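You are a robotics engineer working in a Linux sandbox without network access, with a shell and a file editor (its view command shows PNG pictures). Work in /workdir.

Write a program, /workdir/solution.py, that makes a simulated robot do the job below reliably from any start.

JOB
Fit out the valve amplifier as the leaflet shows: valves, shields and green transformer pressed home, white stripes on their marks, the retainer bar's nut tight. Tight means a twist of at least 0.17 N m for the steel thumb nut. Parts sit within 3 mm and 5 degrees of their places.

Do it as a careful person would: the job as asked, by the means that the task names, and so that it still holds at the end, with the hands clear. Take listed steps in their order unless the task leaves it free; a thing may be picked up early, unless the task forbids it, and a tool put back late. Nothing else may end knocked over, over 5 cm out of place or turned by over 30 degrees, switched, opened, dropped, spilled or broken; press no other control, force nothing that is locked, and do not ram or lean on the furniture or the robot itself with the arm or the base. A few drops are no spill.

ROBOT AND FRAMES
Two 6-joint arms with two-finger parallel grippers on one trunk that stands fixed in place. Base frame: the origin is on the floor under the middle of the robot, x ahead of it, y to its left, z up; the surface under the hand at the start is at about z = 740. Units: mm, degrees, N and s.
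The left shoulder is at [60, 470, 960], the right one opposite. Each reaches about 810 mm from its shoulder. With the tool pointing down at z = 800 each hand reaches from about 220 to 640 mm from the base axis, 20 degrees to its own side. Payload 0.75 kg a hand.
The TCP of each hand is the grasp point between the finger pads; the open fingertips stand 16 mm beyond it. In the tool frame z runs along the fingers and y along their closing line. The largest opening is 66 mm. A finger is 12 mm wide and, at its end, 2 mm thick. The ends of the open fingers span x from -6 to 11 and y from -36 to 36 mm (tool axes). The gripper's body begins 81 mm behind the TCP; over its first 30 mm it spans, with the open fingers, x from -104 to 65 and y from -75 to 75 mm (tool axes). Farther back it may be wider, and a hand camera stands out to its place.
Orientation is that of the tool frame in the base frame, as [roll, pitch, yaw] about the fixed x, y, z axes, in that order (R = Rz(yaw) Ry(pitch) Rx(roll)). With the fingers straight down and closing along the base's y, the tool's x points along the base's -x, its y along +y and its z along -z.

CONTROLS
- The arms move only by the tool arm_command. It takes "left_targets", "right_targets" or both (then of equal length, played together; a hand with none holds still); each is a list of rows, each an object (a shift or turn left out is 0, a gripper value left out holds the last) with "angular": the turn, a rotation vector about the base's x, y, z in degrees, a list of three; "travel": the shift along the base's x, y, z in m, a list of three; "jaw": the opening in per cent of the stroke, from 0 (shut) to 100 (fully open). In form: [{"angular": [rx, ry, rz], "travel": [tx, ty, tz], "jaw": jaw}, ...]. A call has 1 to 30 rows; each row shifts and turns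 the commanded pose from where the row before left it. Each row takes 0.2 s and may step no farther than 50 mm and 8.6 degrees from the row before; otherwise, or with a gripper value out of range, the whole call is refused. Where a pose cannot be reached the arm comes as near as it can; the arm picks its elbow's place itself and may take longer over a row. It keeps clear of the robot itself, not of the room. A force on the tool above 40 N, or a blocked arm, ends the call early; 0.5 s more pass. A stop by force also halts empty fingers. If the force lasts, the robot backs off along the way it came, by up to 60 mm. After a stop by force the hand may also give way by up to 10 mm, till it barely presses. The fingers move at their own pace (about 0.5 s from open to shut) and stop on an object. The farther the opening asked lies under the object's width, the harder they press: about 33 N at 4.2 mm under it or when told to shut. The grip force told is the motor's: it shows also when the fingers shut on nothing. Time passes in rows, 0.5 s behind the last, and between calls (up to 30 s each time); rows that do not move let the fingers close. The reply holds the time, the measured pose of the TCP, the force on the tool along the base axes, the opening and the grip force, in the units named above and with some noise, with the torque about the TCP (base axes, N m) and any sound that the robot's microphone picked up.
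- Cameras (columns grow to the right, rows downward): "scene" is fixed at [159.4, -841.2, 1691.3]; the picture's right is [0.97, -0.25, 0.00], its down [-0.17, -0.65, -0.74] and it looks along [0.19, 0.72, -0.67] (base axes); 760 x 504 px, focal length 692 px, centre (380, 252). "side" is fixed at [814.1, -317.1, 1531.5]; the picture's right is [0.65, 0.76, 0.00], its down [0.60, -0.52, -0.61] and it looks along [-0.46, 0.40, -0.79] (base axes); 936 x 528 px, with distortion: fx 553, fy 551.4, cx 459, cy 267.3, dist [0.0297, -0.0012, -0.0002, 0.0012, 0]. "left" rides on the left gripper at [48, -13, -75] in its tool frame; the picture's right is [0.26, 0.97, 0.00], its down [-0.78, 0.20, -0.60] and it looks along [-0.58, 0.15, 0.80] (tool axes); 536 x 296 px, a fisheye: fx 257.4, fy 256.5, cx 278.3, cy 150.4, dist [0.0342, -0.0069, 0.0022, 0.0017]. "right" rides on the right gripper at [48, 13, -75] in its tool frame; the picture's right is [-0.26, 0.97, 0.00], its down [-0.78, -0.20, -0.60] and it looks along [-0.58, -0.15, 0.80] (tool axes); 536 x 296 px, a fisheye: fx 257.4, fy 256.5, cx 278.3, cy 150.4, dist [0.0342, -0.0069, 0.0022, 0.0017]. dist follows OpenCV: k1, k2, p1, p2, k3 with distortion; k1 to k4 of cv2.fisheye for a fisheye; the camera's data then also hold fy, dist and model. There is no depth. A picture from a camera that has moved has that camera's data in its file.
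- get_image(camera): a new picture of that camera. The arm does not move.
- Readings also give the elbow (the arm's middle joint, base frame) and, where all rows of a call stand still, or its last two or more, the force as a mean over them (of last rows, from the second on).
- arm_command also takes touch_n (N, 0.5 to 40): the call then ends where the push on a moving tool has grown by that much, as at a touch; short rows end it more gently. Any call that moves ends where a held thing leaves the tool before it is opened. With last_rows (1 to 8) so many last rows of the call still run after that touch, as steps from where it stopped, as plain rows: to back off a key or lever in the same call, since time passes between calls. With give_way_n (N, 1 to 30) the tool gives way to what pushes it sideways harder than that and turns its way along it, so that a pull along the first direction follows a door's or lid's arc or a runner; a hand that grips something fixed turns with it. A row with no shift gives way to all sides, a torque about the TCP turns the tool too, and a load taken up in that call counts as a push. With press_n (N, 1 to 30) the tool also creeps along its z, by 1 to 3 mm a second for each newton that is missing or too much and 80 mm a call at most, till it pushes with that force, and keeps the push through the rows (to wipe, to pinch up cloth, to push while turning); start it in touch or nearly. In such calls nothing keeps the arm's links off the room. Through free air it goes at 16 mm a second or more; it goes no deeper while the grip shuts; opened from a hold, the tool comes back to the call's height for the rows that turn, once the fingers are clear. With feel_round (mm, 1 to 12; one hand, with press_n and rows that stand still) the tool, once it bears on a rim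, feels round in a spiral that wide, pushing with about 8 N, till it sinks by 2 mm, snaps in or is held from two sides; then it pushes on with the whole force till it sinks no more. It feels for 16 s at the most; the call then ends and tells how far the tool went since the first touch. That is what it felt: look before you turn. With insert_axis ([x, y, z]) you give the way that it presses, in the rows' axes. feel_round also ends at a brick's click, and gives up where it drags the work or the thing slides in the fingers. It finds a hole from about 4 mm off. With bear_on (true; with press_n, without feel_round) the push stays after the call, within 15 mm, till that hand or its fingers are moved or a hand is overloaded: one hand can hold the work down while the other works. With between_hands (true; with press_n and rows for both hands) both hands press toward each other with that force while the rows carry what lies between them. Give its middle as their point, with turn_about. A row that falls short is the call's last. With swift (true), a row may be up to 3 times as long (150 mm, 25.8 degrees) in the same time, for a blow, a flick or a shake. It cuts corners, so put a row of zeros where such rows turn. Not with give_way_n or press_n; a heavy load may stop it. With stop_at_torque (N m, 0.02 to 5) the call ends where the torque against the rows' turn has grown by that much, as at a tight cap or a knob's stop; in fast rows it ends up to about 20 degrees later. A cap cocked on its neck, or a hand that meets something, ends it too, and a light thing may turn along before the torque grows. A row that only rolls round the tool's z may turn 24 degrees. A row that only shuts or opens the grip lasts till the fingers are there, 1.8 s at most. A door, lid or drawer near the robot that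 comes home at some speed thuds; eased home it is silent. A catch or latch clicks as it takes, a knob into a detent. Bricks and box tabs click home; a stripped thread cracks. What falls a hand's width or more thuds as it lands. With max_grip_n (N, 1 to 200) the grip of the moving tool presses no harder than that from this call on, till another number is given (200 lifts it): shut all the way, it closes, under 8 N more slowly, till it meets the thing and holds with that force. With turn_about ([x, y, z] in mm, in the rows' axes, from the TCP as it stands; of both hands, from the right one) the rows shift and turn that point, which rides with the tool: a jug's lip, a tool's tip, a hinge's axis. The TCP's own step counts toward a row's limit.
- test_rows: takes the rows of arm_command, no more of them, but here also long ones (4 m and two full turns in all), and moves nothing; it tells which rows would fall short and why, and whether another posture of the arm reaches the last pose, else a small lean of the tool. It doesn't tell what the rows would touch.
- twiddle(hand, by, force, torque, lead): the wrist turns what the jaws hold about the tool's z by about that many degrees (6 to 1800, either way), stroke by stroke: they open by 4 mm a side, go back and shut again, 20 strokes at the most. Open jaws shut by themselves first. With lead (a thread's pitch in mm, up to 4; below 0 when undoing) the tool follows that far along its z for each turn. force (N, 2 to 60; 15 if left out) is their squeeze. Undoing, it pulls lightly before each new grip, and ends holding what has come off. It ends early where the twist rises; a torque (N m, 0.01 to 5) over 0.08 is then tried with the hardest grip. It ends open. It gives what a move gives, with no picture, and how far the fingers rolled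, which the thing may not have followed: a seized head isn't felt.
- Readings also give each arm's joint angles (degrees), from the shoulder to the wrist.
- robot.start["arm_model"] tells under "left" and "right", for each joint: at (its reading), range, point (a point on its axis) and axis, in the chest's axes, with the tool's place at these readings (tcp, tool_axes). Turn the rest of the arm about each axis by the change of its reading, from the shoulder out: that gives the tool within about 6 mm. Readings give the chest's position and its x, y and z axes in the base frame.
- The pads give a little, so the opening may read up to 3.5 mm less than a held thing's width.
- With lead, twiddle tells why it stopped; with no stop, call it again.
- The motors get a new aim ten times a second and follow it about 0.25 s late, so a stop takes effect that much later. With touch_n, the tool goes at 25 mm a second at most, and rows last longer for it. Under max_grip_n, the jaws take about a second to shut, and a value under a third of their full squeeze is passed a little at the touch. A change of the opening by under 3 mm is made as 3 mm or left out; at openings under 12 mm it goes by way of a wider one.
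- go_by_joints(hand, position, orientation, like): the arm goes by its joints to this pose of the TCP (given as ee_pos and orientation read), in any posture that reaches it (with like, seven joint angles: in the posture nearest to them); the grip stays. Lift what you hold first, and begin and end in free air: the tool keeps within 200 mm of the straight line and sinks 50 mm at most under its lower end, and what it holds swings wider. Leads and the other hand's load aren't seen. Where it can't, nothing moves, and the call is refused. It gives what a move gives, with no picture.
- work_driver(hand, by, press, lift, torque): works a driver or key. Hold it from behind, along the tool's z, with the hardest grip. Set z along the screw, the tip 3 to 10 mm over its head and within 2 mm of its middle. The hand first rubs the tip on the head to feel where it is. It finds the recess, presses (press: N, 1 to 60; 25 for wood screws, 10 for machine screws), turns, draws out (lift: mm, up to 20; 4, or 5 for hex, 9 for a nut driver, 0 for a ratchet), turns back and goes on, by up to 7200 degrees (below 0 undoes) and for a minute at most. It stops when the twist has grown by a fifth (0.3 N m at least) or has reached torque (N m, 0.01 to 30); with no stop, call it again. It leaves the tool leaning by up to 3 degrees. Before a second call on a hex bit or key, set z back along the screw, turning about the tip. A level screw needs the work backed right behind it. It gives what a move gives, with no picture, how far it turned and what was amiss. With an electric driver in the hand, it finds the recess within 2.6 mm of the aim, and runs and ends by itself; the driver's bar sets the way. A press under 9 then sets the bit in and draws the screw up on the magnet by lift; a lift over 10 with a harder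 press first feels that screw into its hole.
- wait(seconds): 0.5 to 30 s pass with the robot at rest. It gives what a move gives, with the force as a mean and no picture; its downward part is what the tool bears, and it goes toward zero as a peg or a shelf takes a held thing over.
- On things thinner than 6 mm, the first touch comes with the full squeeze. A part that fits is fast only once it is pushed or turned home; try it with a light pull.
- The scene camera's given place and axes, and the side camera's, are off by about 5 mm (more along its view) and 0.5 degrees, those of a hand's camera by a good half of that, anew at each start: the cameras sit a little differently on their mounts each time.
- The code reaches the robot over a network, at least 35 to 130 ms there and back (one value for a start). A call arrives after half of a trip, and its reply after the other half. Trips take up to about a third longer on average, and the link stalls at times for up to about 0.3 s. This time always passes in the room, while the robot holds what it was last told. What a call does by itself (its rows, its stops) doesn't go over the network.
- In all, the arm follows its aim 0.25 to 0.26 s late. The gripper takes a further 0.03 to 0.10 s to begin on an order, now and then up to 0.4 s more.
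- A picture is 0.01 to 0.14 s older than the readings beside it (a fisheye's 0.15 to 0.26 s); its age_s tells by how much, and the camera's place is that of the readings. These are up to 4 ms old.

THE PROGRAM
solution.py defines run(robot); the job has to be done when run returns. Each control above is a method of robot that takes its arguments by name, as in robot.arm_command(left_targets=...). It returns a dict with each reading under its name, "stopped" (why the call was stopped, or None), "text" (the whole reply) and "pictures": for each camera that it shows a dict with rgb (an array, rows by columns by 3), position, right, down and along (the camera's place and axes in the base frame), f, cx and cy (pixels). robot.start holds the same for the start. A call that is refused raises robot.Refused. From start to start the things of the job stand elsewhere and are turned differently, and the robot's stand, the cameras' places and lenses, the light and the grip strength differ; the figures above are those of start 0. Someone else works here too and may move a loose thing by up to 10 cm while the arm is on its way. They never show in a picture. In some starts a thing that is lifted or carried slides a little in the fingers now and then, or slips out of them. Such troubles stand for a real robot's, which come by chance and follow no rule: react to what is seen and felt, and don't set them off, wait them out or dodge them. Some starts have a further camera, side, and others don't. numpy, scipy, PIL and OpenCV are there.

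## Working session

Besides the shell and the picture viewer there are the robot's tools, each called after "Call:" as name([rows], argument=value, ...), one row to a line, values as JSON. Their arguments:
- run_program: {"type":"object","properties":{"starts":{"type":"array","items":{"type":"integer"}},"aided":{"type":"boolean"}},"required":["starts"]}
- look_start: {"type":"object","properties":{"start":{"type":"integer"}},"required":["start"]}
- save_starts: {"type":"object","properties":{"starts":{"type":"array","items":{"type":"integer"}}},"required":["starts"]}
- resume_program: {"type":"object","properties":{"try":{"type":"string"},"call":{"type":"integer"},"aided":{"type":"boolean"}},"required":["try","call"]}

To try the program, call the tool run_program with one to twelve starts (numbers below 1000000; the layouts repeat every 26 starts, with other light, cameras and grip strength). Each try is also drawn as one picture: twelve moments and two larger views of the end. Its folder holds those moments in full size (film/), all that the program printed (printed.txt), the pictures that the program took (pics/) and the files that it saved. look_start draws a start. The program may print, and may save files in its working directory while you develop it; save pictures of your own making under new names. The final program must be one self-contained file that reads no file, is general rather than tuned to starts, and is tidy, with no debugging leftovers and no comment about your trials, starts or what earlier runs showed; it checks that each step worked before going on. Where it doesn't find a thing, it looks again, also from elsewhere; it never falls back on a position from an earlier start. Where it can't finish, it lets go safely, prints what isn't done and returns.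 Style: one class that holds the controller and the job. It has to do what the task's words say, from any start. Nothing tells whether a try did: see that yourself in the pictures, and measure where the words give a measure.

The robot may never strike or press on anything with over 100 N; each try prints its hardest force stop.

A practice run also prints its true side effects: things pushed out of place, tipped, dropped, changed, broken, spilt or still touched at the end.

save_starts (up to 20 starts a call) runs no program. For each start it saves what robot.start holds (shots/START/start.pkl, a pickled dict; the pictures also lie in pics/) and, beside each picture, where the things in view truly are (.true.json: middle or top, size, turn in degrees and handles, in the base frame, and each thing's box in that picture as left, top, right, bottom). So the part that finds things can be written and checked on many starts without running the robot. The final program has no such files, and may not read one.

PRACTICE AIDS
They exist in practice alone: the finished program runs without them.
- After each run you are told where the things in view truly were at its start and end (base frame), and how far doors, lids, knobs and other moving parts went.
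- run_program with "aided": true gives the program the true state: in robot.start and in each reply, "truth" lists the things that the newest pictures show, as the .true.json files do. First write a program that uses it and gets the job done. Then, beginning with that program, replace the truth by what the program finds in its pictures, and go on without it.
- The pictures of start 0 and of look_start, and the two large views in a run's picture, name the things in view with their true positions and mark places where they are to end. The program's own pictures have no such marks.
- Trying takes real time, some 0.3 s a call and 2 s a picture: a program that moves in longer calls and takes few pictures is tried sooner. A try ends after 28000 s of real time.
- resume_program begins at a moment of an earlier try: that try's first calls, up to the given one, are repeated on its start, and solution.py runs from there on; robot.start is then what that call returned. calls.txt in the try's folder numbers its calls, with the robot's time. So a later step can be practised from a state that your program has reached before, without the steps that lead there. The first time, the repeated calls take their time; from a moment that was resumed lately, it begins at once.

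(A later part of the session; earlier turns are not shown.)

```bash
cd /workdir; cat src/10_arm.py src/20_see.py
```

```text
    # ---------------------------------------------------------------- kinematics

    def make_arm(self, side):
        sign = -1.0 if side == "left" else 1.0
        return Record(side=side, sign=sign, shoulder=np.array([60.0, -470.0 * sign, 960.0]), error=np.zeros(15), mount=None, tips=[],
                      joints=None, aim=None, slid=np.zeros(6), gap=STROKE, holds=None, view=None, amp=None, grey=np.full(3, 140.0, np.float32))

    @staticmethod
    def forward(arm, joints):
        """Tool place and axes, and a point and the axis of each joint."""
        axes, place, points, directions = np.eye(3), arm.shoulder, [], []
        links = ((0, 0, 0), (60.0, 0, 300.0), (0, 0, FOREARM), (0, 0, 0), (0, 0, 0), (0, 0, HAND))
        for angle, axis, link in zip(joints, (2, 1, 1, 2, 1, 2), links):
            sign = arm.sign if axis == 2 else 1.0
            points.append(place)
            directions.append(sign * axes[:, axis])
            axes = axes @ spin(axis, sign * angle)
            place = place + axes @ link
        return place, axes, np.array(points), np.array(directions)

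    @staticmethod
    def inverse(arm, place, axes, near=None):
        """Joint angles for one tool pose or many, with the wrist turned as `near` has it, and the stretch."""
        wrist = place - axes[..., 2] * HAND - arm.shoulder
        stretch = np.linalg.norm(wrist, axis=-1)
        span = np.minimum(stretch, UPPER_ARM + FOREARM - 0.01)
        lift = np.degrees(np.arccos((UPPER_ARM ** 2 + span ** 2 - FOREARM ** 2) / (2 * UPPER_ARM * span)))
        bend = np.degrees(np.arccos((span ** 2 - UPPER_ARM ** 2 - FOREARM ** 2) / (2 * UPPER_ARM * FOREARM)))
        shoulder = np.degrees(np.arccos(wrist[..., 2] / stretch)) - lift - ELBOW_BEND
        elbow = bend + ELBOW_BEND
        rest = np.swapaxes(spin(2, bearing(wrist)) @ spin(1, shoulder + elbow), -1, -2) @ axes
        roll = arm.sign * bearing(rest[..., 2])
        pitch = np.degrees(np.arccos(np.clip(rest[..., 2, 2], -1, 1)))
        turn = arm.sign * np.degrees(np.arctan2(rest[..., 2, 1], -rest[..., 2, 0]))
        flip = np.abs(wrap(roll - (0.0 if near is None else near[3]))) > (135.0 if near is None else 90.0)
        joints = [arm.sign * bearing(wrist), shoulder, elbow, wrap(roll + 180 * flip), np.where(flip, -pitch, pitch), wrap(turn + 180 * flip)]
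        return np.stack(joints, -1), stretch

    def levers(self, arm, joints):
        """How far the weight of the hand bears on the shoulder, elbow and wrist, in m beyond the usual."""
        place, _, points, directions = self.forward(arm, joints)
        lever = -np.cross(directions, place - points)[:, 2] / 1000.0
        return lever[[1, 2, 4]] - (0.55, 0.35, 0.08)

    def offsets(self, arm, joints):
        """What the joints truly stand at, less what they read."""
        offsets = arm.error[:6].copy()
        offsets[[1, 2, 4]] += arm.error[6:9] * self.levers(arm, joints)
        return offsets

    def tool_pose(self, arm, joints=None):
        joints = arm.joints if joints is None else joints
        return self.forward(arm, joints + self.offsets(arm, joints))[:2]

    def joints_for(self, arm, place, axes, near=None):
        joints = self.inverse(arm, place, axes, near)[0]
        return joints - self.offsets(arm, joints - arm.error[:6])

    # ---------------------------------------------------------------- motion

    def take_readings(self, reply):
        for arm in self.arms.values():
            read = np.delete(np.array(reply[arm.side + "_joint angles"], float), 2)
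            axes = Rotation.from_euler("xyz", reply[arm.side + "_orientation"], degrees=True).as_matrix()
            fine = self.inverse(arm, np.array(reply[arm.side + "_ee_pos"], float), axes, read)[0]
            arm.joints = fine if np.abs(fine - read).max() < 2.0 else read
            arm.gap = reply[arm.side + "_gripper_width"]
            arm.aim = arm.joints if arm.aim is None else arm.aim
        self.reply = reply

    def commanded(self, arm, aim):
        """The pose to ask for, so that the joints aim at these angles in spite of their sag."""
        place, axes, points, directions = self.forward(arm, aim)
        sag = -SAG * np.cross(directions, place - 80.0 * axes[:, 2] - points)[:, 2] / 1000.0
        sag[1] -= 1.78 * np.cross(directions[1], points[2] - points[1])[2] / 1000.0
        return self.forward(arm, aim - sag)[:2]

    def send(self, arm, aims, jaw=None, rest=0, **options):
        """Carries the motors' aim through these joint angles; tells why the arm stopped early, if so."""
        rows, aim = [], arm.aim
        before = self.commanded(arm, aim)
        for aim in aims:
            after = self.commanded(arm, aim)
            shift, turn = after[0] - before[0], untwist(after[1] @ before[1].T)
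            parts = int(max(np.linalg.norm(shift) / 49.0, np.linalg.norm(turn) / 8.5)) + 1
            rows += [{"travel": (shift / parts / 1000.0).tolist(), "angular": (turn / parts).tolist()} for _ in range(parts)]
            before, arm.slid = after, np.zeros(6)
        rows += [{"travel": [0.0, 0.0, 0.0]} for _ in range(rest)]
        if jaw is not None:
            rows[0]["jaw"] = float(np.clip(100.0 * jaw / STROKE, 0.0, 100.0))
        for first in range(0, len(rows), 30):
            self.take_readings(self.robot.arm_command(**{arm.side + "_targets": rows[first:first + 30]}, **options))
            self.listen(arm)
            short = max(map(float, re.findall(r"short by ([\d.]+) mm", self.reply["text"])), default=0.0)
            if self.reply["stopped"] or short > 4.0:
                arm.aim = arm.joints
                return self.reply["stopped"] or "out of reach"
        arm.aim = aim
        return None

    def listen(self, arm):
        """Keeps account by ear: a pop casts doubt on the fitted parts near the hand; a snap takes that back, or else tells that the held part is home."""
        for sound in re.findall("snap|pop", " ".join(re.findall("heard.*", self.reply["text"]))):
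            if sound == "pop":
                place, axes = self.tool_pose(arm)
                hand = place + np.vstack([self.finger_cloud(arm.gap), self.body, *([arm.holds.cloud] if arm.holds else [])]) @ axes.T
                fitted = [part for part in self.parts if (part.home or part.others is not None) and STAGES[part.kind] < 2 and not self.cover_of(part)]
                near = self.by_distance(hand, fitted, 14.0)
                self.pops.append([(part, part.home, part.others) for part in near[:1]])
                self.suspect(near)
            elif self.pops:
                for part, home, others in self.pops.pop():
                    part.home, part.others = home, others
            elif arm.holds and arm.holds.seat:
                arm.holds.home, arm.holds.others = arm.holds.seat, None

    def by_distance(self, points, parts, most):
        """The parts that come this close to some points, the nearest first."""
        gaps = [self.distance(points, [part.solid]).min() for part in parts]
        return [parts[index] for index in np.argsort(gaps) if gaps[index] < most]

    @staticmethod
    def suspect(parts):
        """Has the first of these parts pressed again; the others follow if it turns out to be still in."""
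        if parts:
            parts[0].home, parts[0].others = None, parts[1:]

    def cover_of(self, part):
        """The shield that is fast over a small valve, if any."""
        shields = (other for other in self.parts if other.kind == "shield" and (other.home or other.others is not None))
        return next((shield for shield in shields if part.kind == "small" and shield.seat == part.seat), None)

    def follow(self, arm, path, **options):
        """Moves through these joint angles in free air, leading each joint by its friction."""
        self.feel_trail(arm)
        start = last = arm.joints
        lead = np.where((arm.slid != 0) & ~FELT, arm.slid, np.clip(arm.aim - start, -FRICTION, FRICTION))
        arm.aim, aims = np.where(FELT | bool(arm.holds and arm.holds.seat), arm.aim, start + lead), []
        for joints in path:
            moves = np.abs(joints - last) > (0.02, 0.06, 0.06, 0.06, 0.06, 0.1)
            lead = np.where(moves, np.sign(joints - last) * FRICTION, lead)
            last = np.where(moves, joints, last)
            aims.append(last + lead)
        stopped = self.send(arm, aims, **options)
        if stopped:
            raise Trouble(f"the {arm.side} arm was stopped: {stopped}")
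        arm.slid = lead * ((np.abs(arm.joints - start) > 0.3) & (np.sign(arm.joints - start) == np.sign(lead)))

    def straight(self, arm, place, axes, step=20.0, start=None):
        """Joint angles along a straight line of the tool."""
        joints = arm.joints if start is None else start
        here, now = self.tool_pose(arm, joints)
        turn = untwist(axes @ now.T)
        count = int(max(np.linalg.norm(place - here) / step, np.linalg.norm(turn) / 6.0)) + 1
        path = []
        for share in np.arange(1, count + 1) / count:
            joints = self.joints_for(arm, here + share * (place - here), twist(share * turn) @ now, joints)
            path.append(joints)
        return path

    def swing(self, arm, goal, start=None):
        """Joint angles from here to a goal, all joints together, easing in and out."""
        start = arm.joints if start is None else start
        way = np.linalg.norm(self.forward(arm, goal)[0] - self.forward(arm, start)[0])
        count = int(max(way / 35.0, np.max(np.abs(goal - start) / (5, 5, 7, 10, 7, 9)))) + 2
        shares = np.arange(1, count + 1) / count
        return [start + (goal - start) * share for share in shares - 0.06 * np.sin(2 * np.pi * shares)]

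    def move(self, arm, place, axes, step=20.0, **options):
        self.follow(arm, self.straight(arm, place, axes, step), **options)

    def spot(self, arm, point=PAD):
        """Where a point of the tool frame is now."""
        place, axes = self.tool_pose(arm)
        return place + axes @ point

    def slopes(self, arm, spot):
        """How far a spot that rides with the hand goes for a degree of each joint."""
        _, _, points, directions = self.forward(arm, arm.joints + self.offsets(arm, arm.joints))
        return np.radians(np.cross(directions, spot - points).T)

    def fine_change(self, arm, spot, shift):
        """Joint changes that shift a spot a little, with the sticky elbow held still."""
        slopes = self.slopes(arm, spot) * (1, 1, 0, 1, 1, 0)
        return np.linalg.solve(slopes.T @ slopes + np.diag([0.05, 0.05, 1, 0.2, 0.05, 1]), slopes.T @ shift)

    def held_up(self, arm):
        self.relax(arm)
        return Trouble(f"the {arm.side} hand is held up by something")

    def settle(self, arm, point, goal, within=1.2, height=1.8):
        """Brings a point of the tool frame to rest near a goal in free air."""
        before = np.inf
        for attempt in range(5):
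            place, axes = self.tool_pose(arm)
            miss = goal - place - axes @ point
            if np.hypot(*miss[:2]) < within + 0.2 * attempt and abs(miss[2]) < height + 0.2 * attempt:
                return
            if np.linalg.norm(miss) > max(11.0, 0.7 * before):
                raise self.held_up(arm)
            before = np.linalg.norm(miss) if np.linalg.norm(miss) > 5.0 else np.inf
            if np.isfinite(before):
                self.move(arm, place + miss, axes, 8.0, rest=2)
            else:
                self.follow(arm, [arm.joints + self.fine_change(arm, goal, miss * (0.8, 0.8, abs(miss[2]) > 0.7 * height))], rest=1)

    def aim_over(self, arm, point, goal):
        """Brings a point to where the shoulder alone leads it down to a goal; as the joints stick, each try takes a run-up."""
        aim = np.where(RUN_UP > 0, arm.joints + FRICTION, arm.aim)
        for attempt in range(9):
            here = self.spot(arm, point)
            slopes = self.slopes(arm, here)
            level = np.eye(3) - np.outer(slopes[:, 1], UP) / slopes[2, 1]
            miss, slopes = level @ (goal - here), level @ slopes * (RUN_UP > 0)
            if np.linalg.norm(miss) < 0.6 + 0.07 * attempt:
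                return
            if attempt > 2 and np.linalg.norm(miss) > 5.5:
                raise self.held_up(arm)
            change = np.linalg.solve(slopes.T @ slopes + np.diag([0.5, 1, 1, 0.2, 0.1, 1]), slopes.T @ miss)
            aim = aim + change * (0.5 if attempt else 0.8)
            self.send(arm, [aim - RUN_UP * share for share in (1.0, 0.5, 0.0)], rest=1)

    def set_jaw(self, arm, gap, rest=3):
        self.send(arm, [], jaw=gap, rest=rest)

    # ---------------------------------------------------------------- touch

    def strain(self, arm, spot, force):
        """How far the joints give when the arm pushes down on a spot with this force."""
        return np.degrees(self.slopes(arm, spot)).T @ (-UP * force) / 1000.0 / STIFFNESS

    def bearing_on(self, arm, spot, joints, force):
        """The aim at which the arm, held at these angles, pushes down on a spot with this force."""
        return joints + self.strain(arm, spot, force) + FRICTION * (0, 1, 0, 0, 0, 0)

    def relax(self, arm, push=0.0):
        """Takes the strain off the arm, but for this share of the shoulder's friction, downward."""
        self.feel_trail(arm)
        aim = arm.joints + push * FRICTION * np.eye(6)[1]
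        if np.abs(aim - arm.aim).max() > 0.1:
            self.send(arm, [aim], rest=1)

    def lower(self, arm, point, goal, axes):
        """Lets a point of the hand down to just over a goal in stages; tells whether nothing held it up."""
        while self.spot(arm, point)[2] > goal[2] + 5.0:
            stage = np.append(goal[:2], max(self.spot(arm, point)[2] - 15.0, goal[2] + 2.5))
            self.move(arm, stage - axes @ point, axes, 6.0, rest=2)
            if self.spot(arm, point)[2] > stage[2] + 5.0 and self.touch_down(arm, point, stage + 3.0 * UP) > 2.0:
                self.relax(arm)
                return False
        return True

    def feel_trail(self, arm):
        """Blends what their torques tell of the shoulder's and the elbow's aim into what is believed of it."""
        place, axes, points, directions = self.forward(arm, arm.joints)
        force = np.array(self.reply.get(arm.side + "_mean force") or self.reply[arm.side + "_force"], float)
        torques = self.reply[arm.side + "_torque"] + np.cross(place - HAND * axes[:, 2] - points, force) / 1000.0
        news = arm.joints - np.sum(torques * directions, axis=1) / STIFFNESS - arm.aim
        bend = news[2] - 0.7 * np.clip(news[2], -0.4, 0.4)
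        lift = news[1] + SHOULDER_ZERO + 0.5 * bend
        arm.aim = arm.aim + (0.0, 0.45 * np.clip(lift, -0.5, 0.5) + lift - np.clip(lift, -0.9, 0.9) - 0.5 * bend, bend, 0.0, 0.0, 0.0)

    def touch_down(self, arm, point, goal, steer=True):
        """Lets a point of the hand sink toward a goal with a light push at most; gives the height that is left."""
        step, sinking = 5.0, 2.0
        for _ in range(12):
            here = self.spot(arm, point)
            if here[2] < goal[2] + 0.5:
                break
            self.feel_trail(arm)
            change = np.eye(6)[1] * (step - sinking * steer) / -self.slopes(arm, here)[2, 1]
            change += steer * self.fine_change(arm, here, np.append(np.clip(goal - here, -1.5, 1.5)[:2], -sinking))
            self.send(arm, [np.where(np.abs(change) > 0.02, arm.joints + change + np.sign(change) * FRICTION, arm.aim)], rest=2)
            sunk = here[2] - self.spot(arm, point)[2]
            if sunk < 0.8 and step > 5.0:
                break
            step, sinking = (5.0, min(0.7 * sunk, 4.0)) if sunk > 0.8 else (9.0, 0.5)
        return self.spot(arm, point)[2] - goal[2]

    def seek(self, arm, point, goal, widest):
        """Slides a lightly pressed point round a goal in a widening spiral; tells whether it dropped."""
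        here = self.spot(arm, point)
        base, bias = arm.joints + self.fine_change(arm, here, (goal - here) * (1, 1, 0) - 2.0 * UP), np.zeros(3)
        for first in range(1, int(10 * widest) - 8, 4):
            steps = np.arange(first, first + 4.0)
            spots = (0.8 + 0.1 * steps)[:, None] * compass(30.0 * steps)
            changes = [self.fine_change(arm, here, spot + bias) for spot in spots]
            self.send(arm, [self.bearing_on(arm, here, base + change + 0.8 * np.sign(change) * FRICTION * (1, 0, 0, 1, 1, 0), 2.0) for change in changes])
            if self.spot(arm, point)[2] < here[2] - 2.0:
                return True
            bias = np.clip(bias + 0.4 * (goal + spots[-1] - self.spot(arm, point)) * (1, 1, 0), -3.0, 3.0)
        return False

    def hop(self, arm, point, goal):
        """Lets a point sink past a goal; from a rim it is lifted and set down on the likeliest spot not yet tried. Tells whether it got by."""
        cells, target, still = goal + self.grid(*[np.arange(-2.4, 2.5, 0.3)] * 2, 0.0), goal, 0
        chance = np.exp(-0.7 * np.sum((cells - goal) ** 2, axis=-1))
        for _ in range(64):
            here = self.spot(arm, point)
            if here[2] < goal[2] - 4.5:
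                return True
            if still == 2:
                chance *= 1.0 - 0.8 * np.exp(-2.0 * np.sum((cells - here)[..., :2] ** 2, axis=-1))
                target = cells.reshape(-1, 3)[ndimage.gaussian_filter(chance, 1.0).argmax()]
            self.feel_trail(arm)
            miss, rise = (target - here) * (1, 1, 0) * (still != 1), 2.0 if still == 2 else -4.0
            aim = arm.aim + self.fine_change(arm, here, 0.6 * miss / max(np.linalg.norm(miss), 1.0))
            aim[1] = arm.joints[1] + rise / self.slopes(arm, here)[2, 1] - np.sign(rise) * FRICTION[1]
            self.send(arm, [aim], rest=2)
            still = 0 if self.spot(arm, point)[2] < here[2] - 0.6 else (still + 1) % 3
        return False

    def land(self, arm, point, mouth, depth, widest=3.5):
        """Sets a point of the held part down at a mouth and feels for it; gives how far the point has sunk in."""
        self.aim_over(arm, point, mouth)
        self.touch_down(arm, point, mouth - 3.5 * UP, False)
        if self.spot(arm, point)[2] < mouth[2] - 3.0 or self.seek(arm, point, mouth, widest):
            self.touch_down(arm, point, np.append(self.spot(arm, point)[:2], mouth[2] - depth))
        return mouth[2] - self.spot(arm, point)[2]

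    def press(self, arm, home):
        """Pushes the held part straight down ever harder, till it is heard to be home or no more is allowed."""
        base, part = arm.joints, arm.holds
        for force in (6.0, 10.0, 13.0, 16.0, 19.0, 22.0, 25.0, 28.0):
            miss = self.spot(arm, part.inside[0]) - home
            if part.home or miss[2] < -7.0 or np.hypot(*miss[:2]) > 7.0 or self.send(arm, [self.bearing_on(arm, home, base, force)], rest=2):
                break
    # ---------------------------------------------------------------- pictures

    def look(self, arm):
        return self.make_view(arm, self.robot.get_image(camera=arm.side)["pictures"][arm.side])

    def make_view(self, arm, picture):
        left, _, right = np.linalg.svd(np.array([picture[key] for key in ("right", "down", "along")], float).T)
        place, axes = self.forward(arm, arm.joints)[:2]
        view = Record(arm=arm, joints=arm.joints.copy(), gap=arm.gap, rgb=picture["rgb"], layers={},
                      mount=((np.array(picture["position"], float) - place) @ axes, axes.T @ left @ right),
                      focal=np.array([picture["f"], picture.get("fy", picture["f"])]),
                      centre=np.array([picture["cx"], picture["cy"]]) - 0.5, lens=np.array(picture["dist"], float))
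        arm.mount, arm.view = arm.mount or view.mount, view
        self.place_view(view)
        return view

    @staticmethod
    def mounted(arm, mount=None):
        """Place and axes of a hand's camera in its tool frame."""
        place, axes = mount or arm.mount
        return place + axes @ arm.error[9:12], axes @ twist(arm.error[12:15])

    def place_view(self, view):
        view.tool = self.tool_pose(view.arm, view.joints)
        place, axes = self.mounted(view.arm, view.mount)
        view.place, view.axes = view.tool[0] + view.tool[1] @ place, view.tool[1] @ axes

    @staticmethod
    def project(view, points, pose=None):
        place, axes = pose or (view.place, view.axes)
        seen = ((points - place).reshape(-1, 3) @ axes).reshape(np.broadcast_shapes(np.shape(points), np.shape(place)))
        off_axis = np.hypot(seen[..., 0], seen[..., 1]) + 1e-9
        angle = np.arctan2(off_axis, seen[..., 2])
        square, k = np.minimum(angle * angle, 2.0), view.lens
        bent = angle * (1 + square * (k[0] + square * (k[1] + square * (k[2] + square * k[3]))))
        return seen[..., :2] * (bent / off_axis)[..., None] * view.focal + view.centre

    @staticmethod
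    def rays(view, pixels):
        flat = (np.asarray(pixels, float) - view.centre) / view.focal
        angle = bent = np.linalg.norm(flat, axis=-1) + 1e-12
        for _ in range(6):
            square, k = angle * angle, view.lens
            angle = bent / (1 + square * (k[0] + square * (k[1] + square * (k[2] + square * k[3]))))
        return np.concatenate([flat * (np.sin(angle) / bent)[..., None], np.cos(angle)[..., None]], -1) @ view.axes.T

    def on_level(self, view, pixels, height):
        rays = self.rays(view, pixels)
        return view.place + rays * ((height - view.place[2]) / np.minimum(rays[..., 2:], -0.05))

    @staticmethod
    def sample(image, pixels):
        """Reads a picture between its pixels; outside of it all is zero."""
        flat = np.clip(pixels, -9.0, 9999.0).astype(np.float32).reshape(-1, 2)
        padded = np.concatenate([flat, np.zeros((-len(flat) % 512 or 512, 2), np.float32)]).reshape(-1, 512, 2)
        values = cv2.remap(image, padded, None, cv2.INTER_LINEAR).reshape((-1,) + image.shape[2:])
        return values[:len(flat)].reshape(pixels.shape[:-1] + image.shape[2:])

    @staticmethod
    def finger_points(gap, sections=FINGER_SECTIONS):
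        """Corners of both fingers' cross sections in the tool frame."""
        one = np.array([[x, gap / 2 + y, z] for z, x0, x1, y0, y1 in sections for x in (x0, x1) for y in (y0, y1)])
        return one, one * (1, -1, 1)

    def open_area(self, view):
        """One where the picture shows the room, zero on the fingers and outside of the lens."""
        mask = np.ones(view.rgb.shape[:2], np.uint8)
        for finger in self.finger_points(view.gap):
            corners = self.project(view, finger, self.mounted(view.arm, view.mount))
            for first in range(0, len(corners) - 4, 4):
                cv2.fillConvexPoly(mask, cv2.convexHull(np.rint(corners[first:first + 8]).astype(np.int32)), 0)
        rows, columns = np.indices(mask.shape)
        mask[np.hypot(columns - view.centre[0], rows - view.centre[1]) > 1.04 * view.focal[0]] = 0
        return cv2.erode(mask, np.ones((5, 5), np.uint8), borderValue=0).astype(np.float32)

    def layer(self, view, name):
        """A picture's colour measures, with the table's grey taken as white of brightness one."""
        if name not in view.layers:
            if name == "open":
                value = self.open_area(view)
            elif name == "grey":
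                value = self.table_colour(view)
            else:
                colour = cv2.GaussianBlur(view.rgb / self.layer(view, "grey"), (0, 0), 0.6)
                red, green, blue = cv2.split(colour)
                total = red + green + blue + 0.15
                value = {"light": lambda: total / 3.15,
                         "any": lambda: np.sqrt(colour + 0.05),
                         "edge": lambda: self.edge_ways(np.sqrt(colour + 0.05)),
                         "vivid": lambda: 3.0 * np.ptp(colour, axis=2) / total + np.maximum(0.6 - total / 3.15, 0.0),
                         "white": lambda: np.minimum(np.minimum(red, green), blue),
                         "red": lambda: 3.0 * (red - green - 1.5 * np.maximum(green - blue, 0.0)) / total,
                         "green": lambda: 3.0 * (green - red - np.maximum(blue - 0.8 * green, 0.0)) / total,
                         "warm": lambda: 3.0 * (red - blue) / total}[name]()
            view.layers[name] = value
        return view.layers[name]

    @staticmethod
    def edge_ways(colour):
        """Which way the edges face at each pixel, faint ones too, as cosine and sine of twice their angle."""
        slopes = cv2.Sobel(colour, -1, 1, 0, scale=0.125) + 1j * cv2.Sobel(colour, -1, 0, 1, scale=0.125)
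        ways = np.sum(slopes ** 2, axis=2) / (np.sum(np.abs(slopes) ** 2, axis=2) + 0.03 ** 2)
        return cv2.GaussianBlur(np.dstack([ways.real, ways.imag]).astype(np.float32), (0, 0), 1.2)

    def step(self, view, name, inner, outer):
        """By how much a layer falls from pixels inside of an outline to pixels outside of it."""
        image, sign = self.layer(view, name.lstrip("-")), -1.0 if name[0] == "-" else 1.0
        if "edge" in name:
            ways, (x, y) = self.sample(image, (inner + outer) / 2), np.moveaxis(unit(outer - inner), -1, 0)
            return sign * (ways[..., 0] * (x * x - y * y) / 2 + ways[..., 1] * x * y)
        fall = self.sample(image, inner) - self.sample(image, outer)
        return np.linalg.norm(fall, axis=-1) if name == "any" else sign * fall

    def table_colour(self, view):
        """The commonest greyish colour among the pixels that look at the bench."""
        rows, columns = np.mgrid[0:view.rgb.shape[0]:4, 0:view.rgb.shape[1]:4]
        spots = self.on_level(view, np.stack([columns, rows], -1), TABLE)
        colours = cv2.blur(view.rgb.astype(np.float32), (3, 3))[::4, ::4]
        usable = (self.layer(view, "open")[::4, ::4] > 0) & (np.ptp(colours, axis=2) < 0.36 * colours.max(2)) & (colours.max(2) > 50)
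        bench = usable & (spots[..., 0] > 245) & (spots[..., 0] < 650) & (np.abs(spots[..., 1] - self.middle) < 215)
        if bench.sum() < 300:
            return view.arm.grey
        colours = colours[bench]
        logs = np.log(colours)
        tint = np.column_stack([logs[:, 1] / 0.2, (logs[:, 0] - logs[:, 2]) / 0.05, (logs[:, 0] - logs[:, 1]) / 0.04])
        seeds = tint[::len(tint) // 60]
        alike = np.linalg.norm(tint - seeds[:, None], axis=2) < 1.2
        view.arm.grey = np.median(colours[alike[alike.sum(1).argmax()]], axis=0)
        return view.arm.grey

    def find_edges(self, view, name, pixels, normals, reach, least):
        """Along each normal, where a layer falls most steeply; and whether it does so clearly."""
        steps = np.arange(-reach - 0.5, reach + 0.51, 0.5)
        fall = self.step(view, name, *(pixels[:, None] + (steps[:, None] + half) * normals[:, None] for half in (-0.5, 0.5)))
        best = np.clip(np.argmax(fall * np.exp(-0.4 * (steps / reach) ** 2), axis=1), 1, len(steps) - 2)
        before, peak, after = (fall[np.arange(len(best)), best + shift] for shift in (-1, 0, 1))
        fine = np.clip(0.5 * (before - after) / np.minimum(before - 2 * peak + after, -1e-6), -1, 1)
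        return pixels + normals * (steps[best] + 0.5 * fine)[:, None], (peak > least) & (peak >= 0.93 * np.maximum(before, after))

    def trace(self, view, points, outward, name, least, reach, pose=None, masked=True):
        """Finds the edges that belong to outline points, on which a layer falls in the outward direction."""
        along, across = outward
        pixels = self.project(view, points, pose)
        tangents = unit(self.project(view, points + 0.1 * along, pose) - pixels)
        normals = tangents[:, ::-1] * (1, -1)
        normals *= np.sign(np.sum(normals * (self.project(view, points + 0.1 * across, pose) - pixels), axis=1))[:, None]
        found, clear = self.find_edges(view, name, pixels, normals, reach, least)
        usable = self.layer(view, "open") if masked else np.ones(view.rgb.shape[:2], np.float32)
        shown = self.sample(usable, pixels) > 0.99
        return found, normals, clear & shown & (self.sample(usable, found + normals) > 0.99), shown

    def edge_misses(self, tracks, place, axes):
        """By how many pixels the outline points of a thing at this pose miss the edges found for them."""
        return np.concatenate([np.sum((self.project(view, place + points @ axes.T) - found) * normals, axis=1) for view, points, found, normals in tracks])

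    @staticmethod
    def adjust(misfit, start, mean, spread, noise, rounds=3):
        """Robust least squares with a prior; gives the values, the data's information and the misfits."""
        values = np.array(start, float)
        for _ in range(rounds):
            misses = misfit(values)
            slopes = np.column_stack([(misfit(values + step) - misses) / 0.01 for step in 0.01 * np.eye(len(values))])
            change = np.zeros(len(values))
            for _ in range(4):
                weights = 1.0 / (noise ** 2 + (misses + slopes @ change) ** 2 / 2.0)
                information = slopes.T @ (slopes * weights[:, None])
                change = np.linalg.solve(information + np.diag(spread ** -2.0), (mean - values) / spread ** 2 - slopes.T @ (weights * misses))
            values = values + change
        return values, information, misfit(values)
```

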